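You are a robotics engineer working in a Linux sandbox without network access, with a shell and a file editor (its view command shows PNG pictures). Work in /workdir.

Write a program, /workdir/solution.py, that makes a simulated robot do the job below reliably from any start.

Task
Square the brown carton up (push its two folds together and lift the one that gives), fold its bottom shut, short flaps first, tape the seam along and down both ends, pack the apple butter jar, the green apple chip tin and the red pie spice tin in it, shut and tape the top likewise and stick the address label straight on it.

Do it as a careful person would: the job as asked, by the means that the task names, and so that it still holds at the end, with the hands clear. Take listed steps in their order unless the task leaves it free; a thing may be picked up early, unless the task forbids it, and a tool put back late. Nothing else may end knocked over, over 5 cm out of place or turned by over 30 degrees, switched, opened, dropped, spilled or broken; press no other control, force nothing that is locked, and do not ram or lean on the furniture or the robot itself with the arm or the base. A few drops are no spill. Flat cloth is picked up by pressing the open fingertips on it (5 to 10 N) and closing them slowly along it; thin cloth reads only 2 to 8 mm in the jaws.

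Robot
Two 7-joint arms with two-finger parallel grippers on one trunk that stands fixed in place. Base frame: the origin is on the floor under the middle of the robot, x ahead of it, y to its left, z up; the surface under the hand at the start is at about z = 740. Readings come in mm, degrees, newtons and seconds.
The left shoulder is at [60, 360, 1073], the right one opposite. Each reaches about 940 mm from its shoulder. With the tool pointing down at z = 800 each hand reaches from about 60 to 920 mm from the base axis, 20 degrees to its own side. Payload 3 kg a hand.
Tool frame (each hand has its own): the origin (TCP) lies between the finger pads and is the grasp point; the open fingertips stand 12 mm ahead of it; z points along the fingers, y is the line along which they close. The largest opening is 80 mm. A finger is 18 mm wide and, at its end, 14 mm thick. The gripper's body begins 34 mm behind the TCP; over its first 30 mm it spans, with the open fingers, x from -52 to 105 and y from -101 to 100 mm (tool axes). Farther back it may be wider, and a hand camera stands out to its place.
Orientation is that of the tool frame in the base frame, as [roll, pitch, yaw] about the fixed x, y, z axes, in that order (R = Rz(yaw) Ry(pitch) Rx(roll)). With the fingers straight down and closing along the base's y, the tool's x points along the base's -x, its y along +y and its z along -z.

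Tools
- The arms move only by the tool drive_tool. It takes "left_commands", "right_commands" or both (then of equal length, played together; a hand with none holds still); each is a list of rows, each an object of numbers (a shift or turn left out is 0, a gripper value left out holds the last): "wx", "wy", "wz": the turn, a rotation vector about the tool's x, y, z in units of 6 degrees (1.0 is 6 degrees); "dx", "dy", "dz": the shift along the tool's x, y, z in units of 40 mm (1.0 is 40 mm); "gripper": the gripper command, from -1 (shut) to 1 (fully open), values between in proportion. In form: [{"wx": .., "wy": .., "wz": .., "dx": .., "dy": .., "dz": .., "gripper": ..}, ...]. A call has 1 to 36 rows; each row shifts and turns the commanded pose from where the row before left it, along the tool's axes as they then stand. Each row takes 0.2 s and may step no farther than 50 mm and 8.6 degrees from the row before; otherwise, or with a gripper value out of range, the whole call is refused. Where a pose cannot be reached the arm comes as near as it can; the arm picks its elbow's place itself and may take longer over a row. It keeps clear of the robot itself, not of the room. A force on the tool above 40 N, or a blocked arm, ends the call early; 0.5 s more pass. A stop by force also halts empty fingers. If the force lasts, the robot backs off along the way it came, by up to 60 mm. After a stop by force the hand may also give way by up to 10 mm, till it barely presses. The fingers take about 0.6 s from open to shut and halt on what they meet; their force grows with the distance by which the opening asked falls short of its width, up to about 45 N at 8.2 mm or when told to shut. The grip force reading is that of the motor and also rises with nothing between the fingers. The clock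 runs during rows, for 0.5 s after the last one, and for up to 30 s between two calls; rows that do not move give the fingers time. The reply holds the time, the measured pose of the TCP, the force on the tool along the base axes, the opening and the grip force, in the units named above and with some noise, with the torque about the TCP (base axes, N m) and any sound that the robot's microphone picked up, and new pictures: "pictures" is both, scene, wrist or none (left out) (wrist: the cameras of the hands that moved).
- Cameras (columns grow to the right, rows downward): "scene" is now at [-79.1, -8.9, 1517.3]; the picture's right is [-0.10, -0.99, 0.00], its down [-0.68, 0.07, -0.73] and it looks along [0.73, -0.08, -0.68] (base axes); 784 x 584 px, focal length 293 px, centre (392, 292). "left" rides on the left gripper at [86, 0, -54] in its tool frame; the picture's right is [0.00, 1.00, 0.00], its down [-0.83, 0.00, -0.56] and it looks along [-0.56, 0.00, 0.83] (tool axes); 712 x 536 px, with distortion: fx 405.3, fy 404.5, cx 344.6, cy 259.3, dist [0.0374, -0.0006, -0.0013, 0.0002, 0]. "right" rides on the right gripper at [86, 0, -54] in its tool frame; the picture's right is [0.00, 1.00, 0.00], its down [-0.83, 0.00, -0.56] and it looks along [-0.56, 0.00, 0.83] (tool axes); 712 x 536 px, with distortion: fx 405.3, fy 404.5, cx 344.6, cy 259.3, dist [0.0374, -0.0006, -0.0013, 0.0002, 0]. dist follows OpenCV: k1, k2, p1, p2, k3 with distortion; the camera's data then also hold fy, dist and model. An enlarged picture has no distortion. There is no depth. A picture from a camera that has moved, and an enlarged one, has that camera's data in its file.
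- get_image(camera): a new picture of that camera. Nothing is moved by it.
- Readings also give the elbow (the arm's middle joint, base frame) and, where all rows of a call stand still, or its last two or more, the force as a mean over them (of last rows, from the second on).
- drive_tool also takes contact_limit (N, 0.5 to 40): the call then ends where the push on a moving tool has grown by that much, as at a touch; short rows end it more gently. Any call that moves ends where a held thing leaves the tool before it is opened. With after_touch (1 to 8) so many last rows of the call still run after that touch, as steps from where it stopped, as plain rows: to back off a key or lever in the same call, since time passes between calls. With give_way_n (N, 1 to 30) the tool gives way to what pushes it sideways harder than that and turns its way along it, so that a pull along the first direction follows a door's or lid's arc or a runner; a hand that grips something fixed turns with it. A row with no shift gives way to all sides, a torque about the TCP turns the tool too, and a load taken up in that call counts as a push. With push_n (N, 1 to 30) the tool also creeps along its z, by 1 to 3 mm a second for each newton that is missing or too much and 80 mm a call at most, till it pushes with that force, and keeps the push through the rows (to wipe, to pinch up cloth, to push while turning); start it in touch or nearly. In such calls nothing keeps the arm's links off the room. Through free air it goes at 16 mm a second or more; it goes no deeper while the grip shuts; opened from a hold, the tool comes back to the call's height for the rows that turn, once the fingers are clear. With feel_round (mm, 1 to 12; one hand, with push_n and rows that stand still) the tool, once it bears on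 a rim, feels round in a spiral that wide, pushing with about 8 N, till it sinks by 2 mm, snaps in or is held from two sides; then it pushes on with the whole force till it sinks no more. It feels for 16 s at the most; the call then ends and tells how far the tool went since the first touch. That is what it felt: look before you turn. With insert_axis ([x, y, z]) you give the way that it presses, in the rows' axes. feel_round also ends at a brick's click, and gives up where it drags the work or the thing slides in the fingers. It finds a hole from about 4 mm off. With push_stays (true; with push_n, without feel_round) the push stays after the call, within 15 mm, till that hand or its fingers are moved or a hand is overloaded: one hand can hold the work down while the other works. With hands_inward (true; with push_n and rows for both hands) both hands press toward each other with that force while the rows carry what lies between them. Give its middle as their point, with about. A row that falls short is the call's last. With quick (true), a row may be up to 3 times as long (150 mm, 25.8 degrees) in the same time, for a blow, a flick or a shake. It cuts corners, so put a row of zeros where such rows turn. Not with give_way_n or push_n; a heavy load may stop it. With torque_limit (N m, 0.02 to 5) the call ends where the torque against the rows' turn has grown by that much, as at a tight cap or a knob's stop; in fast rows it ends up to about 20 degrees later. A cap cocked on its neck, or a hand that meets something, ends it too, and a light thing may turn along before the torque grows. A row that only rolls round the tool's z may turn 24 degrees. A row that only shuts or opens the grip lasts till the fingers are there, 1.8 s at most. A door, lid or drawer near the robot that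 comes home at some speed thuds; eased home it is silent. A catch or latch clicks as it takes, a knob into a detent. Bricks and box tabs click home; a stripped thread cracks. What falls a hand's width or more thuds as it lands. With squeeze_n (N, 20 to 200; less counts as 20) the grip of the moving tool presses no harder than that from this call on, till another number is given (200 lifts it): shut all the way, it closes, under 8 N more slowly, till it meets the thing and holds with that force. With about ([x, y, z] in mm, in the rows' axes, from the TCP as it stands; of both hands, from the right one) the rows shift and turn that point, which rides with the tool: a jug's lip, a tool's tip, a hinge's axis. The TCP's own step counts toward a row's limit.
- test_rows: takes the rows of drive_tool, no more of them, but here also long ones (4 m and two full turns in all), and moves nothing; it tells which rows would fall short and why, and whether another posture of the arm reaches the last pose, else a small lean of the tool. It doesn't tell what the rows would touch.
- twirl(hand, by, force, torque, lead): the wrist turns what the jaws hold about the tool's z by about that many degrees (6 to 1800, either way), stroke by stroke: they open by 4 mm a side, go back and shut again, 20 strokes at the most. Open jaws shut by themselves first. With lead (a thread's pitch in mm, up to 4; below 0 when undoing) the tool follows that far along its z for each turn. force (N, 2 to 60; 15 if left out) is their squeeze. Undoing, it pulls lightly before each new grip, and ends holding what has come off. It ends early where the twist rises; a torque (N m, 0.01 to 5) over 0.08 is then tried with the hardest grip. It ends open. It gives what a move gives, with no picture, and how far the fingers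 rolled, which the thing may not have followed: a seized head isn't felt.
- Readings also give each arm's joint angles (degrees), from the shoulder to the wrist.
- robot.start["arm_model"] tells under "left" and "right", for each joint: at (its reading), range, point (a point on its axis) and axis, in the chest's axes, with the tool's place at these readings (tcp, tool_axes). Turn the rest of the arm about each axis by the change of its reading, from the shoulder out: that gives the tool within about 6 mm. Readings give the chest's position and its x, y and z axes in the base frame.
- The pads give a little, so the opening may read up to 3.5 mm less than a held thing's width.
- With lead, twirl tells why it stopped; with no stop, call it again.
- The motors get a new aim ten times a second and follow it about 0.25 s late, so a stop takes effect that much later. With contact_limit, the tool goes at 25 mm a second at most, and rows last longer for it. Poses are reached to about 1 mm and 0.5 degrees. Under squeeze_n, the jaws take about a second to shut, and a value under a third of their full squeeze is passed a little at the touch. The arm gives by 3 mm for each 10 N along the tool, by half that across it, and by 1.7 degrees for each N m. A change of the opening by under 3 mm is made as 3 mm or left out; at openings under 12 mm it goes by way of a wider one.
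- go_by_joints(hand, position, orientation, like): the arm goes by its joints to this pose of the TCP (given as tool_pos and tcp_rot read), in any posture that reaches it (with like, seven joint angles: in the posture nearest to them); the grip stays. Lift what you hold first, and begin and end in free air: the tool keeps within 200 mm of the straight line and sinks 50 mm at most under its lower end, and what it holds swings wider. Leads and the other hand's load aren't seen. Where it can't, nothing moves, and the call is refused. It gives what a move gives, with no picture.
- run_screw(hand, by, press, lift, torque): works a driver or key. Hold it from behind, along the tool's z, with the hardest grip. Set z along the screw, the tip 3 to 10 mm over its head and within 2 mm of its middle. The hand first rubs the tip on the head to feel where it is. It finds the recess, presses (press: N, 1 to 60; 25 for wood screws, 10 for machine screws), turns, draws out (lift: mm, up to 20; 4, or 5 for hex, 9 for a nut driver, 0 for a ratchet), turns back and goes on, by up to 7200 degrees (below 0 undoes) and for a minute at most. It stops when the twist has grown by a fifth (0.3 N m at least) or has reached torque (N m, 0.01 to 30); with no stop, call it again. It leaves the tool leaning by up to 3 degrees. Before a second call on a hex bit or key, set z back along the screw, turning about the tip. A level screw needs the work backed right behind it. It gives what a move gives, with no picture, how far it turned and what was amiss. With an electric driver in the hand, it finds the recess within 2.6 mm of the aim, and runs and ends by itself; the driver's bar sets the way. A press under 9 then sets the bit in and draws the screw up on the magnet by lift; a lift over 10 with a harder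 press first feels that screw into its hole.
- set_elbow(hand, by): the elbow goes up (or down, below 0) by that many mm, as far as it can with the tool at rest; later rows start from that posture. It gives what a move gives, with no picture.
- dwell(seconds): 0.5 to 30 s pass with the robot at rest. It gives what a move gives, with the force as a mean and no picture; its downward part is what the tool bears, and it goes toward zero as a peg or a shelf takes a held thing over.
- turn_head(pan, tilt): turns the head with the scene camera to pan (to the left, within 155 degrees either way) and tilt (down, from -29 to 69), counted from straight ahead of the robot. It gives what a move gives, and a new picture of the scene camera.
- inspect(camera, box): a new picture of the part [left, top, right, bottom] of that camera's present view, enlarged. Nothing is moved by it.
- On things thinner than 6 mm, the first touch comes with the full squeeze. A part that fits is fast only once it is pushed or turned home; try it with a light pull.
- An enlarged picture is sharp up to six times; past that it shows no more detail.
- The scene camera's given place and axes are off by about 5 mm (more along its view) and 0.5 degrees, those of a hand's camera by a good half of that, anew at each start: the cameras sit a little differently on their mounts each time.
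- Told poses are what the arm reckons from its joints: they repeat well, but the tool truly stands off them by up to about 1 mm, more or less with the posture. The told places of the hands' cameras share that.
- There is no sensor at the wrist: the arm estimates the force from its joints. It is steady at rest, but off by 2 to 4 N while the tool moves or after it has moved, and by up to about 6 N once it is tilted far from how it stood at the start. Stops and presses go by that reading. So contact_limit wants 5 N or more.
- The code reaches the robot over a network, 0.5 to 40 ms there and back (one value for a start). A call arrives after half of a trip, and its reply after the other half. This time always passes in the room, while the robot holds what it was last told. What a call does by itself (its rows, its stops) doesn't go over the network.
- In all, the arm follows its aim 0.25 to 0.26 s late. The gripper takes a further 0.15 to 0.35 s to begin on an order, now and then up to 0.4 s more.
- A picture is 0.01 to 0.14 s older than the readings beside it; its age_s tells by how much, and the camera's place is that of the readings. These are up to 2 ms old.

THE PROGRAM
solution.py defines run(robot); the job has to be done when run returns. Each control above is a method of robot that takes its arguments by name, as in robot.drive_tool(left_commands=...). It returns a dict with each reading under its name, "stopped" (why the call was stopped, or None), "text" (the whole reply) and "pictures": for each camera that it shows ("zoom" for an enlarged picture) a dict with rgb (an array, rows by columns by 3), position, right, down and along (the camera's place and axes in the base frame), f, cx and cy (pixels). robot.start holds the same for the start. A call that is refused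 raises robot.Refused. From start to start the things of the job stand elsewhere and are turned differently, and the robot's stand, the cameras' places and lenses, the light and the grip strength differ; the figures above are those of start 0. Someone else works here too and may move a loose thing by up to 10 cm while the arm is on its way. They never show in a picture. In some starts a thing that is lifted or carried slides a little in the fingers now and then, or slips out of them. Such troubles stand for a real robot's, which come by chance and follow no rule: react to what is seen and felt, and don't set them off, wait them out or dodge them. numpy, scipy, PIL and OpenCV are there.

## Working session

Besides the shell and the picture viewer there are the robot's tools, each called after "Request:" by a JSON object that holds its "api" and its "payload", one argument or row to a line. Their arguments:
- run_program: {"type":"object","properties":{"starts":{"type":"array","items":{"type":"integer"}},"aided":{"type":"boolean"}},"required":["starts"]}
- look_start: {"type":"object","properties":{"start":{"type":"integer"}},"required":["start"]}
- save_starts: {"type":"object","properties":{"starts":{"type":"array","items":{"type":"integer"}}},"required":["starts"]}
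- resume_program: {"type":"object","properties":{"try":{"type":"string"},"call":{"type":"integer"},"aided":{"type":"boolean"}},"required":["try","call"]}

Start 0 reads:
time_s: 0.0
left_tool_pos: [507.7, 212.9, 1013.1]
left_tcp_rot: [180.0, 0.0, 180.0]
left_force: [0.0, 0.0, 0.0]
left_torque: [0.0, 0.0, 0.0]
left_opening: 79.9
left_grasp_force: 0.0
left_joint angles: [12.3, -8.9, 5.8, 137.9, 1.2, 51.0, 17.3]
left_elbow: [89.9, 345.1, 1397.9]
right_tool_pos: [523.2, -239.8, 1053.3]
right_tcp_rot: [180.0, 0.0, 179.9]
right_force: [0.0, 0.0, 0.0]
right_torque: [0.0, 0.0, 0.0]
right_opening: 79.9
right_grasp_force: 0.1
right_joint angles: [7.8, -10.6, 6.5, 133.4, 1.5, 57.2, 13.5]
right_elbow: [81.0, -348.0, 1398.9]
chest position: [0.1, -0.0, 1073.0]
chest axes: [[1.0, -0.0002, 0.0], [0.0002, 1.0, 0.0], [0.0, 0.0, 1.0]]
head pan, tilt: [-6.0, 43.1]
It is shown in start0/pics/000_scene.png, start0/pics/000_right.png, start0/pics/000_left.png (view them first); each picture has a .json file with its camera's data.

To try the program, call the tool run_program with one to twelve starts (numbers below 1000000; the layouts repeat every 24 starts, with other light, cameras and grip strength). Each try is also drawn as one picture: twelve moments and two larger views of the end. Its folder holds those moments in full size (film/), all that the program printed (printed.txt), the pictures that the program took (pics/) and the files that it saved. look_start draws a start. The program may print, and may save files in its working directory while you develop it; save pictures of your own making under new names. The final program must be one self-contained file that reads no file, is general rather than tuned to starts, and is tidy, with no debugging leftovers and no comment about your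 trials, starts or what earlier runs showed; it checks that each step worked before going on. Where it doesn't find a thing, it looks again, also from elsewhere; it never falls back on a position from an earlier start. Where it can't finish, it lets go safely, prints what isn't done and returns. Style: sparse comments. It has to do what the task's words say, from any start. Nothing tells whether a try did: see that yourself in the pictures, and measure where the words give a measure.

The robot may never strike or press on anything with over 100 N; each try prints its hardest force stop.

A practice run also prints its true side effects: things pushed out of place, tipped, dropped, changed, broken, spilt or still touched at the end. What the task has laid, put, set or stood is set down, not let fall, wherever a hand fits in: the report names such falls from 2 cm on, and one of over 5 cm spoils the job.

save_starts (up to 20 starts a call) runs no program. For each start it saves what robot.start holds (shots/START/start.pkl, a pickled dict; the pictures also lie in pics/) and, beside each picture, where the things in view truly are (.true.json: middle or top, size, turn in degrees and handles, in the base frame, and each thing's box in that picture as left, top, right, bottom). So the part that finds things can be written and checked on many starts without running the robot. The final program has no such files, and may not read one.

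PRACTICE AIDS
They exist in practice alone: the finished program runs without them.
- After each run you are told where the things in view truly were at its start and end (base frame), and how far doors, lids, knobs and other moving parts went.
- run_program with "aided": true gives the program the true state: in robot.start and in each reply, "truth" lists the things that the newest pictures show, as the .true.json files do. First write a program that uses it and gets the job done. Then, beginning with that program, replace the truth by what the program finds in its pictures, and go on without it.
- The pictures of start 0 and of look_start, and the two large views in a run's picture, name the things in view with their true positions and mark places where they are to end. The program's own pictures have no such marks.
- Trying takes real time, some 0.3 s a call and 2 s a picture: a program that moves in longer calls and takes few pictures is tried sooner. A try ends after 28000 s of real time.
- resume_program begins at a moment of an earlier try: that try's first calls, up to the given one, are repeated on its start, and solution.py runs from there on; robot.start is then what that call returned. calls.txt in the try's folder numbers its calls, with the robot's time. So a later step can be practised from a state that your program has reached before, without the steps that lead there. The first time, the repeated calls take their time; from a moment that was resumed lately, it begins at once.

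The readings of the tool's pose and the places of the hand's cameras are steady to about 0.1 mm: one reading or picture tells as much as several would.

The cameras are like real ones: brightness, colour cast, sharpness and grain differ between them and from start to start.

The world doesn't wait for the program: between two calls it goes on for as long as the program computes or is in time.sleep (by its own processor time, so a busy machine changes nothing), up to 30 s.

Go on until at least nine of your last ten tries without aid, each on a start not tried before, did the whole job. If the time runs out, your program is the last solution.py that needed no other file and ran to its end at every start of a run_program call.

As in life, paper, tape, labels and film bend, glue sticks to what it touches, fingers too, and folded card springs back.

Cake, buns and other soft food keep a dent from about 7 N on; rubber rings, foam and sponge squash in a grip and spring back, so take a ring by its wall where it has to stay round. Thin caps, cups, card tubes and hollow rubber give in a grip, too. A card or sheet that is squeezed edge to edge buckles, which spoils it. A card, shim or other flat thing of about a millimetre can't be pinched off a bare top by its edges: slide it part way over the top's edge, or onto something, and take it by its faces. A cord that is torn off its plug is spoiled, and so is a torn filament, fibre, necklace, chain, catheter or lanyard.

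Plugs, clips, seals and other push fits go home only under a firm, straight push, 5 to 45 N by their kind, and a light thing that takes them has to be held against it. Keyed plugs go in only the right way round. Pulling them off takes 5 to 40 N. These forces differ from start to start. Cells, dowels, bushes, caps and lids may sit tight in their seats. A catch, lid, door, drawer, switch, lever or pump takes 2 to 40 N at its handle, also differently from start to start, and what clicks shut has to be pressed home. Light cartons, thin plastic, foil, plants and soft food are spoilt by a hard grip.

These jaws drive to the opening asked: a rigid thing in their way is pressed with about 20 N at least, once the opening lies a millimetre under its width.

```bash
cd /workdir; ls -laR . | head -50; cat start0/pics/*.json; nproc; free -g; python3 -V; pip list 2>/dev/null
```

```text
.:
total 16
drwxr-xr-x  4 agent agent 4096 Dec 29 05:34 .
drwxr-xr-x 22 root  root  4096 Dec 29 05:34 ..
drwxr-xr-x  2 agent agent 4096 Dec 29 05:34 pics
drwxr-xr-x  3 agent agent 4096 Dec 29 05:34 start0

./pics:
total 8
drwxr-xr-x 2 agent agent 4096 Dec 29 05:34 .
drwxr-xr-x 4 agent agent 4096 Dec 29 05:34 ..

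./start0:
total 12
drwxr-xr-x 3 agent agent 4096 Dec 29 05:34 .
drwxr-xr-x 4 agent agent 4096 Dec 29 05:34 ..
drwxr-xr-x 2 agent agent 4096 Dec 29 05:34 pics

./start0/pics:
total 1640
drwxr-xr-x 2 agent agent   4096 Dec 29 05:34 .
drwxr-xr-x 3 agent agent   4096 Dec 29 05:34 ..
-rw-r--r-- 1 agent agent    274 Jan  1  1970 000_left.json
-rw-r--r-- 1 agent agent 429500 Jan  1  1970 000_left.png
-rw-r--r-- 1 agent agent    273 Jan  1  1970 000_right.json
-rw-r--r-- 1 agent agent 486624 Jan  1  1970 000_right.png
-rw-r--r-- 1 agent agent    196 Jan  1  1970 000_scene.json
-rw-r--r-- 1 agent agent 738794 Jan  1  1970 000_scene.png
{"position": [421.8, 213.0, 1067.0], "right": [0.0014, 1.0, -0.0011], "down": [0.8281, -0.0005, 0.5606], "along": [0.5606, -0.0017, -0.8281], "f": 405.3, "cx": 344.6, "cy": 259.3, "fy": 404.5, "dist": [0.0374, -0.0006, -0.0013, 0.0002, 0], "model": "radial", "age_s": 0.037}{"position": [436.7, -239.5, 1106.5], "right": [0.002, 1.0, -0.0005], "down": [0.8274, -0.0013, 0.5616], "along": [0.5616, -0.0016, -0.8275], "f": 405.3, "cx": 344.6, "cy": 259.3, "fy": 404.5, "dist": [0.0374, -0.0006, -0.0013, 0.0002, 0], "model": "radial", "age_s": 0.04}{"position": [-79.1, -8.9, 1517.3], "right": [-0.1048, -0.9945, 0.0], "down": [-0.6798, 0.0716, -0.7299], "along": [0.7259, -0.0765, -0.6836], "f": 293.2, "cx": 392.0, "cy": 292.0, "age_s": 0.014}2
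               total        used        free      shared  buff/cache   available
Mem:               3           0           3           0           0           3
Swap:              0           0           0
Python 3.13.15
```

View /workdir/start0/pics/000_scene.png

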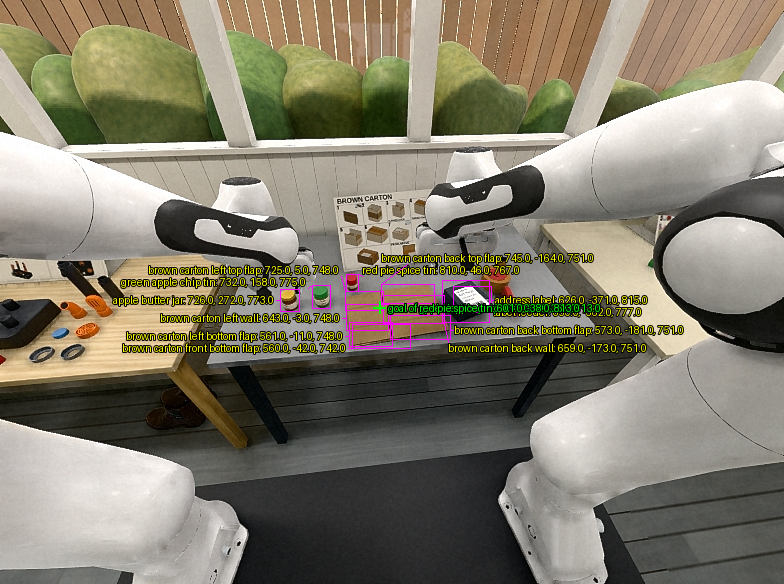

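View /workdir/start0/pics/000_left.png

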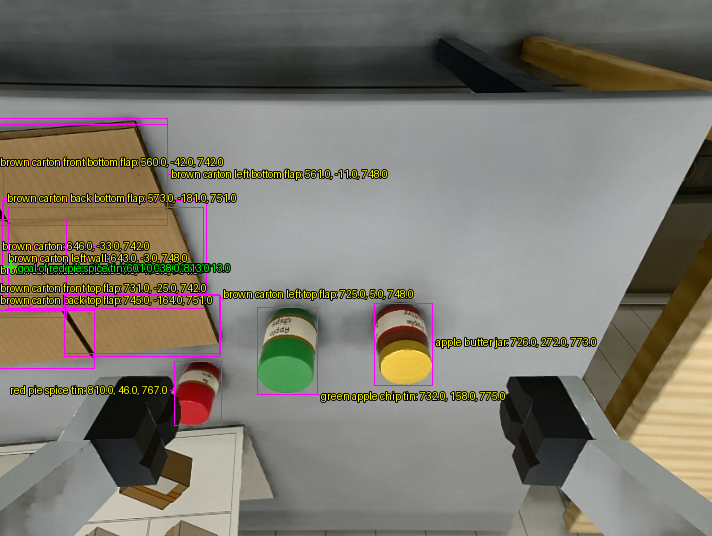

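View /workdir/start0/pics/000_right.png

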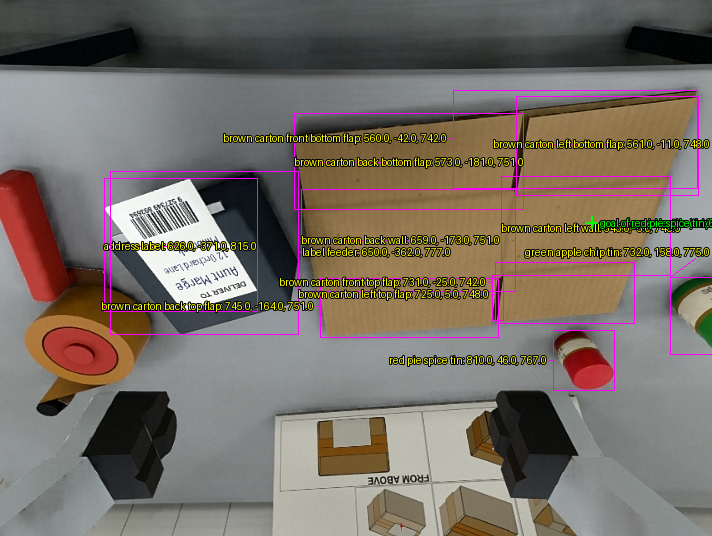

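Request:
{"api": "save_starts", "payload": {
  "starts": [0,1,2,3,4,5,6,7,8,9,10,11]
}}

```text
shots/0: start.pkl, pics/000_scene.true.json, pics/000_right.true.json, pics/000_left.true.json
shots/1: start.pkl, pics/000_scene.true.json, pics/000_right.true.json, pics/000_left.true.json
shots/2: start.pkl, pics/000_scene.true.json, pics/000_right.true.json, pics/000_left.true.json
shots/3: start.pkl, pics/000_scene.true.json, pics/000_right.true.json, pics/000_left.true.json
shots/4: start.pkl, pics/000_scene.true.json, pics/000_right.true.json, pics/000_left.true.json
shots/5: start.pkl, pics/000_scene.true.json, pics/000_right.true.json, pics/000_left.true.json
shots/6: start.pkl, pics/000_scene.true.json, pics/000_right.true.json, pics/000_left.true.json
shots/7: start.pkl, pics/000_scene.true.json, pics/000_right.true.json, pics/000_left.true.json
shots/8: start.pkl, pics/000_scene.true.json, pics/000_right.true.json, pics/000_left.true.json
shots/9: start.pkl, pics/000_scene.true.json, pics/000_right.true.json, pics/000_left.true.json
shots/10: start.pkl, pics/000_scene.true.json, pics/000_right.true.json, pics/000_left.true.json
shots/11: start.pkl, pics/000_scene.true.json, pics/000_right.true.json, pics/000_left.true.json
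```

```bash
cd /workdir; python3 -c "
import numpy, scipy, cv2, PIL; print(numpy.__version__, scipy.__version__, cv2.__version__, PIL.__version__)"; python3 -c "import matplotlib" ; python3 -c "import mujoco"; which gcc g++ cc; ls shots shots/0 shots/0/pics
```

```text
2.3.5 1.16.1 4.12.0 12.3.0
shots:
0
1
10
11
2
3
4
5
6
7
8
9

shots/0:
pics
start.pkl

shots/0/pics:
000_left.json
000_left.png
000_left.true.json
000_right.json
000_right.png
000_right.true.json
000_scene.json
000_scene.png
000_scene.true.jsonTraceback (most recent call last):
  File "<string>", line 1, in <module>
    import matplotlib
ModuleNotFoundError: No module named 'matplotlib'
which: no gcc in (/usr/local/sbin:/usr/local/bin:/usr/sbin:/usr/bin:/sbin:/bin)
which: no g++ in (/usr/local/sbin:/usr/local/bin:/usr/sbin:/usr/bin:/sbin:/bin)
which: no cc in (/usr/local/sbin:/usr/local/bin:/usr/sbin:/usr/bin:/sbin:/bin)
```

Request:
{"api": "save_starts", "payload": {
  "starts": [12,13,14,15,16,17,18,19,20,21,22,23]
}}

```text
shots/12: start.pkl, pics/000_scene.true.json, pics/000_right.true.json, pics/000_left.true.json
shots/13: start.pkl, pics/000_scene.true.json, pics/000_right.true.json, pics/000_left.true.json
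shots/14: start.pkl, pics/000_scene.true.json, pics/000_right.true.json, pics/000_left.true.json
shots/15: start.pkl, pics/000_scene.true.json, pics/000_right.true.json, pics/000_left.true.json
shots/16: start.pkl, pics/000_scene.true.json, pics/000_right.true.json, pics/000_left.true.json
shots/17: start.pkl, pics/000_scene.true.json, pics/000_right.true.json, pics/000_left.true.json
shots/18: start.pkl, pics/000_scene.true.json, pics/000_right.true.json, pics/000_left.true.json
shots/19: start.pkl, pics/000_scene.true.json, pics/000_right.true.json, pics/000_left.true.json
shots/20: start.pkl, pics/000_scene.true.json, pics/000_right.true.json, pics/000_left.true.json
shots/21: start.pkl, pics/000_scene.true.json, pics/000_right.true.json, pics/000_left.true.json
shots/22: start.pkl, pics/000_scene.true.json, pics/000_right.true.json, pics/000_left.true.json
shots/23: start.pkl, pics/000_scene.true.json, pics/000_right.true.json, pics/000_left.true.json
```

```bash
cd /workdir; cat shots/0/pics/000_scene.true.json; echo; python3 -c "
import pickle
s=pickle.load(open('shots/0/start.pkl','rb'))
for k,v in s.items():
    if k=='pictures':
        for c,p in v.items(): print(c,{a:(b if a!='rgb' else b.shape) for a,b in p.items()})
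    else: print(k,':',v)
"
```

```text
{"time_s": 0.0, "things": [{"name": "brown carton", "centre": [646.0, -33.0, 742.0], "size": [200.0, 101.0, 4.0], "yaw": -85.0, "tilt": 0, "foot_top_z": [740.0, 743.0]}, {"name": "apple butter jar", "centre": [726.0, 272.0, 773.0], "size": [52.0, 52.0, 66.0], "yaw": 1.0, "tilt": 0, "foot_top_z": [740.0, 806.0], "box": [280, 289, 299, 311]}, {"name": "brown carton inside", "top": [601.0, -38.0, 813.0], "size": [188.0, 128.0], "yaw": -85.0}, {"name": "green apple chip tin", "centre": [732.0, 158.0, 775.0], "size": [54.0, 54.0, 70.0], "yaw": -71.0, "tilt": 0, "foot_top_z": [740.0, 810.0], "box": [312, 285, 330, 308]}, {"name": "red pie spice tin", "centre": [810.0, 46.0, 767.0], "size": [44.0, 44.0, 55.0], "yaw": 113.0, "tilt": 0, "foot_top_z": [740.0, 795.0], "box": [346, 274, 358, 291]}, {"name": "address label", "centre": [626.0, -371.0, 815.0], "size": [76.0, 114.0, 0.0], "yaw": -71.0, "tilt": 0, "foot_top_z": [814.0, 816.0], "box": [453, 286, 491, 312]}, {"name": "brown carton back bottom flap", "centre": [573.0, -181.0, 751.0], "handles": [[549.0, -216.0, 751.0]], "moves": "turns", "axis": [0.1, -1.0, 0.0], "pivot": [608.0, -177.0, 751.0], "now": 0.0, "shut_open": [90.0, 0.0], "box": [390, 315, 450, 339]}, {"name": "label feeder", "centre": [650.0, -362.0, 777.0], "size": [120.0, 118.0, 75.0], "yaw": -71.0, "tilt": 0, "foot_top_z": [740.0, 815.0], "box": [442, 280, 489, 322]}, {"name": "brown carton back wall", "centre": [659.0, -173.0, 751.0], "moves": "turns", "axis": [-1.0, -0.1, 0.0], "pivot": [668.0, -272.0, 749.0], "now": 178.0, "shut_open": [90.0, 0.0], "box": [383, 295, 444, 323]}, {"name": "brown carton left bottom flap", "centre": [561.0, -11.0, 748.0], "handles": [[536.0, -36.0, 749.0]], "moves": "turns", "axis": [0.1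, -0.99, 0.03], "pivot": [596.0, -8.0, 748.0], "now": 0.0, "shut_open": [90.0, 0.0], "box": [349, 322, 392, 346]}, {"name": "brown carton left wall", "centre": [643.0, -3.0, 748.0], "moves": "turns", "axis": [-1.0, -0.1, 0.0], "pivot": [649.0, -73.0, 749.0], "now": 2.0, "shut_open": [90.0, 0.0], "box": [346, 304, 388, 330]}, {"name": "brown carton front bottom flap", "centre": [560.0, -42.0, 742.0], "handles": [[529.0, -12.0, 742.0]], "moves": "turns", "axis": [-0.1, 1.0, 0.0], "pivot": [595.0, -38.0, 742.0], "now": 0.0, "shut_open": [90.0, 0.0], "box": [352, 324, 410, 348]}, {"name": "brown carton back top flap", "centre": [745.0, -164.0, 751.0], "handles": [[772.0, -162.0, 751.0]], "moves": "turns", "axis": [-0.1, 1.0, 0.0], "pivot": [709.0, -168.0, 751.0], "now": 0.0, "shut_open": [90.0, 0.0], "box": [381, 284, 434, 303]}, {"name": "brown carton left top flap", "centre": [725.0, 5.0, 748.0], "handles": [[752.0, 7.0, 748.0]], "moves": "turns", "axis": [-0.1, 0.99, -0.03], "pivot": [689.0, 1.0, 748.0], "now": 0.0, "shut_open": [90.0, 0.0], "box": [345, 291, 383, 310]}, {"name": "brown carton front top flap", "centre": [731.0, -25.0, 742.0], "handles": [[759.0, -22.0, 742.0]], "moves": "turns", "axis": [0.1, -1.0, 0.0], "pivot": [696.0, -28.0, 742.0], "now": 0.0, "shut_open": [90.0, 0.0]}]}
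stopped : None
text : time_s: 0.0
left_tool_pos: [507.7, 212.9, 1013.1]
left_tcp_rot: [180.0, 0.0, 180.0]
left_force: [0.0, 0.0, 0.0]
left_torque: [0.0, 0.0, 0.0]
left_opening: 79.9
left_grasp_force: 0.0
left_joint angles: [12.3, -8.9, 5.8, 137.9, 1.2, 51.0, 17.3]
left_elbow: [89.9, 345.1, 1397.9]
right_tool_pos: [523.2, -239.8, 1053.3]
right_tcp_rot: [180.0, 0.0, 179.9]
right_force: [0.0, 0.0, 0.0]
right_torque: [0.0, 0.0, 0.0]
right_opening: 79.9
right_grasp_force: 0.1
right_joint angles: [7.8, -10.6, 6.5, 133.4, 1.5, 57.2, 13.5]
right_elbow: [81.0, -348.0, 1398.9]
chest position: [0.1, -0.0, 1073.0]
chest axes: [[1.0, -0.0002, 0.0], [0.0002, 1.0, 0.0], [0.0, 0.0, 1.0]]
head pan, tilt: [-6.0, 43.1]
time_s : 0.0
left_tool_pos : [507.7, 212.9, 1013.1]
left_tcp_rot : [180.0, 0.0, 180.0]
left_force : [0.0, 0.0, 0.0]
left_torque : [0.0, 0.0, 0.0]
left_opening : 79.9
left_grasp_force : 0.0
left_joint angles : [12.3, -8.9, 5.8, 137.9, 1.2, 51.0, 17.3]
left_elbow : [89.9, 345.1, 1397.9]
right_tool_pos : [523.2, -239.8, 1053.3]
right_tcp_rot : [180.0, 0.0, 179.9]
right_force : [0.0, 0.0, 0.0]
right_torque : [0.0, 0.0, 0.0]
right_opening : 79.9
right_grasp_force : 0.1
right_joint angles : [7.8, -10.6, 6.5, 133.4, 1.5, 57.2, 13.5]
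right_elbow : [81.0, -348.0, 1398.9]
chest position : [0.1, -0.0, 1073.0]
chest axes : [[1.0, -0.0002, 0.0], [0.0002, 1.0, 0.0], [0.0, 0.0, 1.0]]
head pan, tilt : [-6.0, 43.1]
scene {'position': array([ -79.1,   -8.9, 1517.3]), 'right': array([-0.1048, -0.9945,  0.    ]), 'down': array([-0.6798,  0.0716, -0.7299]), 'along': array([ 0.7259, -0.0765, -0.6836]), 'f': 293.2, 'cx': 392.0, 'cy': 292.0, 'age_s': 0.014, 'rgb': (584, 784, 3)}
right {'position': array([ 436.7, -239.5, 1106.5]), 'right': array([ 2.e-03,  1.e+00, -5.e-04]), 'down': array([ 0.8274, -0.0013,  0.5616]), 'along': array([ 0.5616, -0.0016, -0.8275]), 'f': 405.3, 'cx': 344.6, 'cy': 259.3, 'fy': 404.5, 'dist': array([ 0.0374, -0.0006, -0.0013,  0.0002,  0.    ]), 'model': 'radial', 'age_s': 0.04, 'rgb': (536, 712, 3)}
left {'position': array([ 421.8,  213. , 1067. ]), 'right': array([ 0.0014,  1.    , -0.0011]), 'down': array([ 8.281e-01, -5.000e-04,  5.606e-01]), 'along': array([ 0.5606, -0.0017, -0.8281]), 'f': 405.3, 'cx': 344.6, 'cy': 259.3, 'fy': 404.5, 'dist': array([ 0.0374, -0.0006, -0.0013,  0.0002,  0.    ]), 'model': 'radial', 'age_s': 0.037, 'rgb': (536, 712, 3)}
arm_model : {'left': {'at': [12.31, -8.88, 5.8, 137.89, 1.16, 50.98, 17.32], 'range': [[-164.0, 164.0], [-99.0, 99.0], [-164.0, 164.0], [6.0, 174.0], [-164.0, 164.0], [-33.0, 179.0], [-209.0, 119.0]], 'point': [[60.0, 360.0, 0.0], [60.0, 360.0, 0.0], [12.4, 370.4, 312.2], [89.8, 345.0, 324.9], [423.6, 239.2, 147.0], [423.6, 239.2, 147.0], [507.6, 213.0, 40.0]], 'axis': [[0.0, 0.0, -1.0], [0.2131, 0.977, 0.0], [0.1508, -0.0329, -0.988], [0.3096, 0.9508, 0.0156], [-0.7414, 0.2311, 0.63], [0.2974, 0.9547, -0.0002], [0.0005, 0.0, 1.0]], 'slides': [False, False, False, False, False, False, False], 'tcp': [507.6, 213.0, -60.0], 'tool_axes': [[-1.0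, -0.0004, 0.0005], [-0.0003, 1.0, 0.0], [-0.0005, 0.0, -1.0]]}, 'right': {'at': [7.79, -10.65, 6.55, 133.37, 1.46, 57.19, 13.48], 'range': [[-164.0, 164.0], [-99.0, 99.0], [-164.0, 164.0], [6.0, 174.0], [-164.0, 164.0], [-33.0, 179.0], [-209.0, 119.0]], 'point': [[60.0, -360.0, 0.0], [60.0, -360.0, 0.0], [2.2, -367.9, 310.6], [80.7, -347.7, 325.7], [437.6, -260.2, 187.1], [437.6, -260.2, 187.1], [523.3, -239.7, 80.2]], 'axis': [[0.0, 0.0, 1.0], [-0.1356, 0.9908, 0.0], [-0.1831, -0.025, 0.9828], [-0.2457, 0.9691, -0.0211], [0.8177, 0.1955, -0.5415], [-0.2323, 0.9726, 0.0004], [0.0004, 0.0005, -1.0]], 'slides': [False, False, False, False, False, False, False], 'tcp': [523.3, -239.6, -19.8], 'tool_axes': [[-1.0, 0.0007, -0.0004], [0.0007, 1.0, 0.0005], [0.0004, 0.0005, -1.0]]}}
```

```bash
cd /workdir; python3 -c "
import json,glob
for s in range(24):
    seen={}
    for c in ['scene','left','right']:
        for t in json.load(open(f'shots/{s}/pics/000_{c}.true.json'))['things']:
            seen[t['name']]=t
    print('---',s)
    for n,t in seen.items():
        if 'flap' in n or 'wall' in n: continue
        print('  ',n,t.get('centre',t.get('top')),t.get('size'),t.get('yaw'),t.get('foot_top_z'))
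"
```

```text
--- 0
   brown carton [646.0, -33.0, 742.0] [200.0, 101.0, 4.0] -85.0 [740.0, 743.0]
   apple butter jar [726.0, 272.0, 773.0] [52.0, 52.0, 66.0] 1.0 [740.0, 806.0]
   brown carton inside [601.0, -38.0, 813.0] [188.0, 128.0] -85.0 None
   green apple chip tin [732.0, 158.0, 775.0] [54.0, 54.0, 70.0] -71.0 [740.0, 810.0]
   red pie spice tin [810.0, 46.0, 767.0] [44.0, 44.0, 55.0] 113.0 [740.0, 795.0]
   address label [626.0, -371.0, 815.0] [76.0, 114.0, 0.0] -71.0 [814.0, 816.0]
   label feeder [650.0, -362.0, 777.0] [120.0, 118.0, 75.0] -71.0 [740.0, 815.0]
--- 1
   brown carton [730.0, -40.0, 742.0] [200.0, 101.0, 4.0] -90.0 [740.0, 743.0]
   apple butter jar [653.0, 194.0, 773.0] [52.0, 52.0, 66.0] -56.0 [740.0, 806.0]
   brown carton inside [685.0, -40.0, 813.0] [188.0, 128.0] -90.0 None
   green apple chip tin [687.0, 276.0, 775.0] [54.0, 54.0, 70.0] 80.0 [740.0, 810.0]
   red pie spice tin [719.0, 100.0, 767.0] [44.0, 44.0, 55.0] -21.0 [740.0, 795.0]
   address label [650.0, -390.0, 815.0] [76.0, 114.0, 0.0] -90.0 [814.0, 816.0]
   label feeder [676.0, -390.0, 777.0] [120.0, 118.0, 75.0] -90.0 [740.0, 815.0]
--- 2
   brown carton [658.0, 51.0, 742.0] [200.0, 101.0, 4.0] -65.0 [740.0, 743.0]
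   apple butter jar [588.0, 221.0, 773.0] [52.0, 52.0, 66.0] -140.0 [740.0, 806.0]
   brown carton inside [618.0, 32.0, 813.0] [188.0, 128.0] -65.0 None
   green apple chip tin [638.0, 328.0, 775.0] [54.0, 54.0, 70.0] 119.0 [740.0, 810.0]
   red pie spice tin [732.0, 236.0, 767.0] [44.0, 44.0, 55.0] 157.0 [740.0, 795.0]
   address label [673.0, -275.0, 815.0] [76.0, 114.0, 0.0] -77.0 [814.0, 816.0]
   label feeder [698.0, -269.0, 777.0] [120.0, 118.0, 75.0] -77.0 [740.0, 815.0]
   leaflet [993.0, -105.0, 873.0] [420.0, 193.0, 265.0] -94.0 [740.0, 1005.0]
--- 3
   brown carton [680.0, 110.0, 742.0] [200.0, 101.0, 4.0] -90.0 [740.0, 743.0]
   apple butter jar [656.0, 328.0, 773.0] [52.0, 52.0, 66.0] -22.0 [740.0, 806.0]
   brown carton inside [635.0, 110.0, 813.0] [188.0, 128.0] -90.0 None
   green apple chip tin [789.0, 412.0, 775.0] [54.0, 54.0, 70.0] -95.0 [740.0, 810.0]
   red pie spice tin [800.0, 318.0, 767.0] [44.0, 44.0, 55.0] -48.0 [740.0, 795.0]
   address label [600.0, -240.0, 815.0] [76.0, 114.0, 0.0] -90.0 [814.0, 816.0]
   label feeder [626.0, -240.0, 777.0] [120.0, 118.0, 75.0] -90.0 [740.0, 815.0]
   red tape gun [729.0, -376.0, 769.0] [307.0, 125.0, 58.0] 10.0 [740.0, 798.0]
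--- 4
   brown carton [699.0, -10.0, 742.0] [200.0, 101.0, 4.0] -98.0 [740.0, 743.0]
   apple butter jar [664.0, 163.0, 773.0] [52.0, 52.0, 66.0] 157.0 [740.0, 806.0]
   brown carton inside [655.0, -3.0, 813.0] [188.0, 128.0] -98.0 None
   green apple chip tin [726.0, 317.0, 775.0] [54.0, 54.0, 70.0] 114.0 [740.0, 810.0]
   red pie spice tin [747.0, 179.0, 767.0] [44.0, 44.0, 55.0] -142.0 [740.0, 795.0]
   address label [646.0, -312.0, 815.0] [76.0, 114.0, 0.0] -94.0 [814.0, 816.0]
   label feeder [672.0, -314.0, 777.0] [120.0, 118.0, 75.0] -94.0 [740.0, 815.0]
--- 5
   apple butter jar [683.0, 303.0, 773.0] [52.0, 52.0, 66.0] 45.0 [740.0, 806.0]
   brown carton inside [772.0, 41.0, 813.0] [188.0, 128.0] 172.0 None
   green apple chip tin [787.0, 392.0, 775.0] [54.0, 54.0, 70.0] -169.0 [740.0, 810.0]
   red pie spice tin [829.0, 176.0, 767.0] [44.0, 44.0, 55.0] 45.0 [740.0, 795.0]
   address label [600.0, -240.0, 815.0] [76.0, 114.0, 0.0] -90.0 [814.0, 816.0]
   label feeder [626.0, -240.0, 777.0] [120.0, 118.0, 75.0] -90.0 [740.0, 815.0]
--- 6
   brown carton [648.0, 80.0, 742.0] [200.0, 101.0, 4.0] -72.0 [740.0, 743.0]
   apple butter jar [591.0, 297.0, 773.0] [52.0, 52.0, 66.0] 178.0 [740.0, 806.0]
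   brown carton inside [606.0, 66.0, 813.0] [188.0, 128.0] -72.0 None
   green apple chip tin [807.0, 351.0, 775.0] [54.0, 54.0, 70.0] -105.0 [740.0, 810.0]
   red pie spice tin [728.0, 383.0, 767.0] [44.0, 44.0, 55.0] 83.0 [740.0, 795.0]
   address label [542.0, -258.0, 815.0] [76.0, 114.0, 0.0] -107.0 [814.0, 816.0]
   label feeder [566.0, -266.0, 777.0] [120.0, 118.0, 75.0] -107.0 [740.0, 815.0]
   red tape gun [722.0, -434.0, 769.0] [307.0, 125.0, 58.0] -12.0 [740.0, 798.0]
--- 7
   brown carton [697.0, 163.0, 742.0] [200.0, 101.0, 4.0] -79.0 [740.0, 743.0]
   apple butter jar [721.0, 322.0, 773.0] [52.0, 52.0, 66.0] -121.0 [740.0, 806.0]
   brown carton inside [653.0, 155.0, 813.0] [188.0, 128.0] -79.0 None
   green apple chip tin [851.0, 395.0, 775.0] [54.0, 54.0, 70.0] -155.0 [740.0, 810.0]
   red pie spice tin [554.0, 312.0, 767.0] [44.0, 44.0, 55.0] -173.0 [740.0, 795.0]
   address label [579.0, -167.0, 815.0] [76.0, 114.0, 0.0] -86.0 [814.0, 816.0]
   label feeder [605.0, -166.0, 777.0] [120.0, 118.0, 75.0] -86.0 [740.0, 815.0]
--- 8
   brown carton [676.0, 35.0, 742.0] [200.0, 101.0, 4.0] -95.0 [740.0, 743.0]
   apple butter jar [713.0, 202.0, 773.0] [52.0, 52.0, 66.0] -156.0 [740.0, 806.0]
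   brown carton inside [631.0, 38.0, 813.0] [188.0, 128.0] -95.0 None
   green apple chip tin [920.0, 117.0, 775.0] [54.0, 54.0, 70.0] 140.0 [740.0, 810.0]
   red pie spice tin [721.0, 314.0, 767.0] [44.0, 44.0, 55.0] 102.0 [740.0, 795.0]
   address label [704.0, -290.0, 815.0] [76.0, 114.0, 0.0] -91.0 [814.0, 816.0]
   label feeder [730.0, -290.0, 777.0] [120.0, 118.0, 75.0] -91.0 [740.0, 815.0]
--- 9
   brown carton [608.0, 5.0, 742.0] [200.0, 101.0, 4.0] -96.0 [740.0, 743.0]
   apple butter jar [306.0, -37.0, 773.0] [52.0, 52.0, 66.0] 36.0 [740.0, 806.0]
   brown carton inside [564.0, 9.0, 813.0] [188.0, 128.0] -96.0 None
   green apple chip tin [480.0, 324.0, 775.0] [54.0, 54.0, 70.0] -75.0 [740.0, 810.0]
   red pie spice tin [359.0, 152.0, 767.0] [44.0, 44.0, 55.0] -9.0 [740.0, 795.0]
   address label [331.0, -328.0, 815.0] [76.0, 114.0, 0.0] -113.0 [814.0, 816.0]
   label feeder [355.0, -338.0, 777.0] [120.0, 118.0, 75.0] -113.0 [740.0, 815.0]
   red tape gun [539.0, -530.0, 769.0] [307.0, 125.0, 58.0] 4.0 [740.0, 798.0]
--- 10
   brown carton [628.0, 76.0, 742.0] [200.0, 101.0, 4.0] -72.0 [740.0, 743.0]
   apple butter jar [694.0, 417.0, 773.0] [52.0, 52.0, 66.0] -8.0 [740.0, 806.0]
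   brown carton inside [586.0, 63.0, 813.0] [188.0, 128.0] -72.0 None
   green apple chip tin [684.0, 279.0, 775.0] [54.0, 54.0, 70.0] 80.0 [740.0, 810.0]
   red pie spice tin [550.0, 255.0, 767.0] [44.0, 44.0, 55.0] -96.0 [740.0, 795.0]
   address label [689.0, -266.0, 815.0] [76.0, 114.0, 0.0] -108.0 [814.0, 816.0]
   label feeder [713.0, -274.0, 777.0] [120.0, 118.0, 75.0] -108.0 [740.0, 815.0]
--- 11
   brown carton [587.0, 50.0, 742.0] [200.0, 101.0, 4.0] -84.0 [740.0, 743.0]
   apple butter jar [793.0, 208.0, 773.0] [52.0, 52.0, 66.0] 122.0 [740.0, 806.0]
   brown carton inside [543.0, 45.0, 813.0] [188.0, 128.0] -84.0 None
   green apple chip tin [754.0, 305.0, 775.0] [54.0, 54.0, 70.0] 105.0 [740.0, 810.0]
   red pie spice tin [669.0, 246.0, 767.0] [44.0, 44.0, 55.0] -88.0 [740.0, 795.0]
   address label [593.0, -270.0, 815.0] [76.0, 114.0, 0.0] -93.0 [814.0, 816.0]
   label feeder [619.0, -271.0, 777.0] [120.0, 118.0, 75.0] -93.0 [740.0, 815.0]
   red tape gun [724.0, -464.0, 769.0] [307.0, 125.0, 58.0] 13.0 [740.0, 798.0]
--- 12
   brown carton [638.0, -40.0, 742.0] [200.0, 101.0, 4.0] -92.0 [740.0, 743.0]
   apple butter jar [512.0, 133.0, 773.0] [52.0, 52.0, 66.0] 94.0 [740.0, 806.0]
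   brown carton inside [593.0, -39.0, 813.0] [188.0, 128.0] -92.0 None
   green apple chip tin [830.0, 49.0, 775.0] [54.0, 54.0, 70.0] -126.0 [740.0, 810.0]
   red pie spice tin [670.0, 158.0, 767.0] [44.0, 44.0, 55.0] -140.0 [740.0, 795.0]
   address label [621.0, -350.0, 815.0] [76.0, 114.0, 0.0] -117.0 [814.0, 816.0]
   label feeder [644.0, -362.0, 777.0] [120.0, 118.0, 75.0] -117.0 [740.0, 815.0]
--- 13
   brown carton [658.0, 21.0, 742.0] [200.0, 101.0, 4.0] -103.0 [740.0, 743.0]
   apple butter jar [680.0, 214.0, 773.0] [52.0, 52.0, 66.0] -89.0 [740.0, 806.0]
   brown carton inside [615.0, 31.0, 813.0] [188.0, 128.0] -103.0 None
   green apple chip tin [592.0, 303.0, 775.0] [54.0, 54.0, 70.0] -70.0 [740.0, 810.0]
   red pie spice tin [771.0, 303.0, 767.0] [44.0, 44.0, 55.0] -12.0 [740.0, 795.0]
   address label [627.0, -298.0, 815.0] [76.0, 114.0, 0.0] -109.0 [814.0, 816.0]
   label feeder [652.0, -307.0, 777.0] [120.0, 118.0, 75.0] -109.0 [740.0, 815.0]
--- 14
   brown carton [629.0, 117.0, 742.0] [200.0, 101.0, 4.0] -88.0 [740.0, 743.0]
   apple butter jar [591.0, 453.0, 773.0] [52.0, 52.0, 66.0] -112.0 [740.0, 806.0]
   brown carton inside [585.0, 115.0, 813.0] [188.0, 128.0] -88.0 None
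   green apple chip tin [558.0, 290.0, 775.0] [54.0, 54.0, 70.0] -75.0 [740.0, 810.0]
   red pie spice tin [730.0, 287.0, 767.0] [44.0, 44.0, 55.0] 134.0 [740.0, 795.0]
   address label [541.0, -214.0, 815.0] [76.0, 114.0, 0.0] -95.0 [814.0, 816.0]
   label feeder [567.0, -217.0, 777.0] [120.0, 118.0, 75.0] -95.0 [740.0, 815.0]
--- 15
   brown carton [666.0, -47.0, 742.0] [200.0, 101.0, 4.0] -100.0 [740.0, 743.0]
   apple butter jar [575.0, 115.0, 773.0] [52.0, 52.0, 66.0] 104.0 [740.0, 806.0]
   brown carton inside [622.0, -39.0, 813.0] [188.0, 128.0] -100.0 None
   green apple chip tin [836.0, 120.0, 775.0] [54.0, 54.0, 70.0] -22.0 [740.0, 810.0]
   red pie spice tin [704.0, 114.0, 767.0] [44.0, 44.0, 55.0] -105.0 [740.0, 795.0]
   address label [592.0, -377.0, 815.0] [76.0, 114.0, 0.0] -98.0 [814.0, 816.0]
   label feeder [618.0, -381.0, 777.0] [120.0, 118.0, 75.0] -98.0 [740.0, 815.0]
--- 16
   brown carton [711.0, 101.0, 742.0] [200.0, 101.0, 4.0] -84.0 [740.0, 743.0]
   apple butter jar [846.0, 228.0, 773.0] [52.0, 52.0, 66.0] -155.0 [740.0, 806.0]
   brown carton inside [667.0, 97.0, 813.0] [188.0, 128.0] -84.0 None
   green apple chip tin [938.0, 204.0, 775.0] [54.0, 54.0, 70.0] -84.0 [740.0, 810.0]
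   red pie spice tin [683.0, 299.0, 767.0] [44.0, 44.0, 55.0] -57.0 [740.0, 795.0]
   address label [699.0, -251.0, 815.0] [76.0, 114.0, 0.0] -91.0 [814.0, 816.0]
   label feeder [725.0, -251.0, 777.0] [120.0, 118.0, 75.0] -91.0 [740.0, 815.0]
--- 17
   brown carton [636.0, -3.0, 742.0] [200.0, 101.0, 4.0] -76.0 [740.0, 743.0]
   apple butter jar [648.0, 185.0, 773.0] [52.0, 52.0, 66.0] -136.0 [740.0, 806.0]
   brown carton inside [593.0, -13.0, 813.0] [188.0, 128.0] -76.0 None
   green apple chip tin [756.0, 235.0, 775.0] [54.0, 54.0, 70.0] 78.0 [740.0, 810.0]
   red pie spice tin [729.0, 315.0, 767.0] [44.0, 44.0, 55.0] 129.0 [740.0, 795.0]
   address label [574.0, -333.0, 815.0] [76.0, 114.0, 0.0] -79.0 [814.0, 816.0]
   label feeder [600.0, -328.0, 777.0] [120.0, 118.0, 75.0] -79.0 [740.0, 815.0]
   red tape gun [713.0, -513.0, 769.0] [307.0, 125.0, 58.0] 7.0 [740.0, 798.0]
--- 18
   brown carton [653.0, 60.0, 742.0] [200.0, 101.0, 4.0] -101.0 [740.0, 743.0]
   apple butter jar [633.0, 248.0, 773.0] [52.0, 52.0, 66.0] 1.0 [740.0, 806.0]
   brown carton inside [609.0, 69.0, 813.0] [188.0, 128.0] -101.0 None
   green apple chip tin [718.0, 233.0, 775.0] [54.0, 54.0, 70.0] -60.0 [740.0, 810.0]
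   red pie spice tin [753.0, 317.0, 767.0] [44.0, 44.0, 55.0] 108.0 [740.0, 795.0]
   address label [566.0, -320.0, 815.0] [76.0, 114.0, 0.0] -101.0 [814.0, 816.0]
   label feeder [592.0, -325.0, 777.0] [120.0, 118.0, 75.0] -101.0 [740.0, 815.0]
--- 19
   brown carton [669.0, -2.0, 742.0] [200.0, 101.0, 4.0] -99.0 [740.0, 743.0]
   apple butter jar [646.0, 189.0, 773.0] [52.0, 52.0, 66.0] -124.0 [740.0, 806.0]
   brown carton inside [625.0, 5.0, 813.0] [188.0, 128.0] -99.0 None
   green apple chip tin [734.0, 291.0, 775.0] [54.0, 54.0, 70.0] 37.0 [740.0, 810.0]
   red pie spice tin [800.0, 183.0, 767.0] [44.0, 44.0, 55.0] -45.0 [740.0, 795.0]
   address label [673.0, -333.0, 815.0] [76.0, 114.0, 0.0] -75.0 [814.0, 816.0]
   label feeder [698.0, -326.0, 777.0] [120.0, 118.0, 75.0] -75.0 [740.0, 815.0]
   red tape gun [702.0, -503.0, 769.0] [307.0, 125.0, 58.0] -11.0 [740.0, 798.0]
--- 20
   brown carton [708.0, 52.0, 742.0] [200.0, 101.0, 4.0] -86.0 [740.0, 743.0]
   apple butter jar [609.0, 210.0, 773.0] [52.0, 52.0, 66.0] 110.0 [740.0, 806.0]
   brown carton inside [663.0, 49.0, 813.0] [188.0, 128.0] -86.0 None
   green apple chip tin [803.0, 371.0, 775.0] [54.0, 54.0, 70.0] -131.0 [740.0, 810.0]
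   red pie spice tin [904.0, 62.0, 767.0] [44.0, 44.0, 55.0] -176.0 [740.0, 795.0]
   address label [774.0, -282.0, 815.0] [76.0, 114.0, 0.0] -71.0 [814.0, 816.0]
   label feeder [799.0, -274.0, 777.0] [120.0, 118.0, 75.0] -71.0 [740.0, 815.0]
   red tape gun [777.0, -448.0, 769.0] [307.0, 125.0, 58.0] -3.0 [740.0, 798.0]
--- 21
   brown carton [723.0, 56.0, 742.0] [200.0, 101.0, 4.0] -106.0 [740.0, 743.0]
   apple butter jar [641.0, 225.0, 773.0] [52.0, 52.0, 66.0] 57.0 [740.0, 806.0]
   brown carton inside [680.0, 69.0, 813.0] [188.0, 128.0] -106.0 None
   green apple chip tin [636.0, 363.0, 775.0] [54.0, 54.0, 70.0] -135.0 [740.0, 810.0]
   red pie spice tin [826.0, 273.0, 767.0] [44.0, 44.0, 55.0] 46.0 [740.0, 795.0]
   address label [706.0, -255.0, 815.0] [76.0, 114.0, 0.0] -115.0 [814.0, 816.0]
   label feeder [729.0, -266.0, 777.0] [120.0, 118.0, 75.0] -115.0 [740.0, 815.0]
--- 22
   brown carton [587.0, 181.0, 742.0] [200.0, 101.0, 4.0] -88.0 [740.0, 743.0]
   apple butter jar [789.0, 324.0, 773.0] [52.0, 52.0, 66.0] 128.0 [740.0, 806.0]
   brown carton inside [543.0, 180.0, 813.0] [188.0, 128.0] -88.0 None
   green apple chip tin [836.0, 224.0, 775.0] [54.0, 54.0, 70.0] 150.0 [740.0, 810.0]
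   red pie spice tin [604.0, 394.0, 767.0] [44.0, 44.0, 55.0] 114.0 [740.0, 795.0]
   address label [720.0, -196.0, 815.0] [76.0, 114.0, 0.0] -84.0 [814.0, 816.0]
   label feeder [746.0, -194.0, 777.0] [120.0, 118.0, 75.0] -84.0 [740.0, 815.0]
   leaflet [949.0, -54.0, 873.0] [420.0, 193.0, 265.0] -89.0 [740.0, 1005.0]
--- 23
   brown carton [709.0, 43.0, 742.0] [200.0, 101.0, 4.0] -78.0 [740.0, 743.0]
   apple butter jar [865.0, 303.0, 773.0] [52.0, 52.0, 66.0] 65.0 [740.0, 806.0]
   brown carton inside [666.0, 34.0, 813.0] [188.0, 128.0] -78.0 None
   green apple chip tin [765.0, 343.0, 775.0] [54.0, 54.0, 70.0] -168.0 [740.0, 810.0]
   red pie spice tin [555.0, 189.0, 767.0] [44.0, 44.0, 55.0] -149.0 [740.0, 795.0]
   address label [632.0, -300.0, 815.0] [76.0, 114.0, 0.0] -89.0 [814.0, 816.0]
   label feeder [658.0, -300.0, 777.0] [120.0, 118.0, 75.0] -89.0 [740.0, 815.0]
```

```bash
cd /workdir; mkdir -p v; python3 -c "
from PIL import Image
for g in range(2):
    im=Image.new('RGB',(4*480,3*360))
    for i in range(12):
        s=g*12+i
        a=Image.open(f'shots/{s}/pics/000_scene.png').crop((232,160,552,400)).resize((480,360),Image.LANCZOS)
        im.paste(a,((i%4)*480,(i//4)*360))
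    im.save(f'v/m{g}.png')
"
```

```text
(no output)
```

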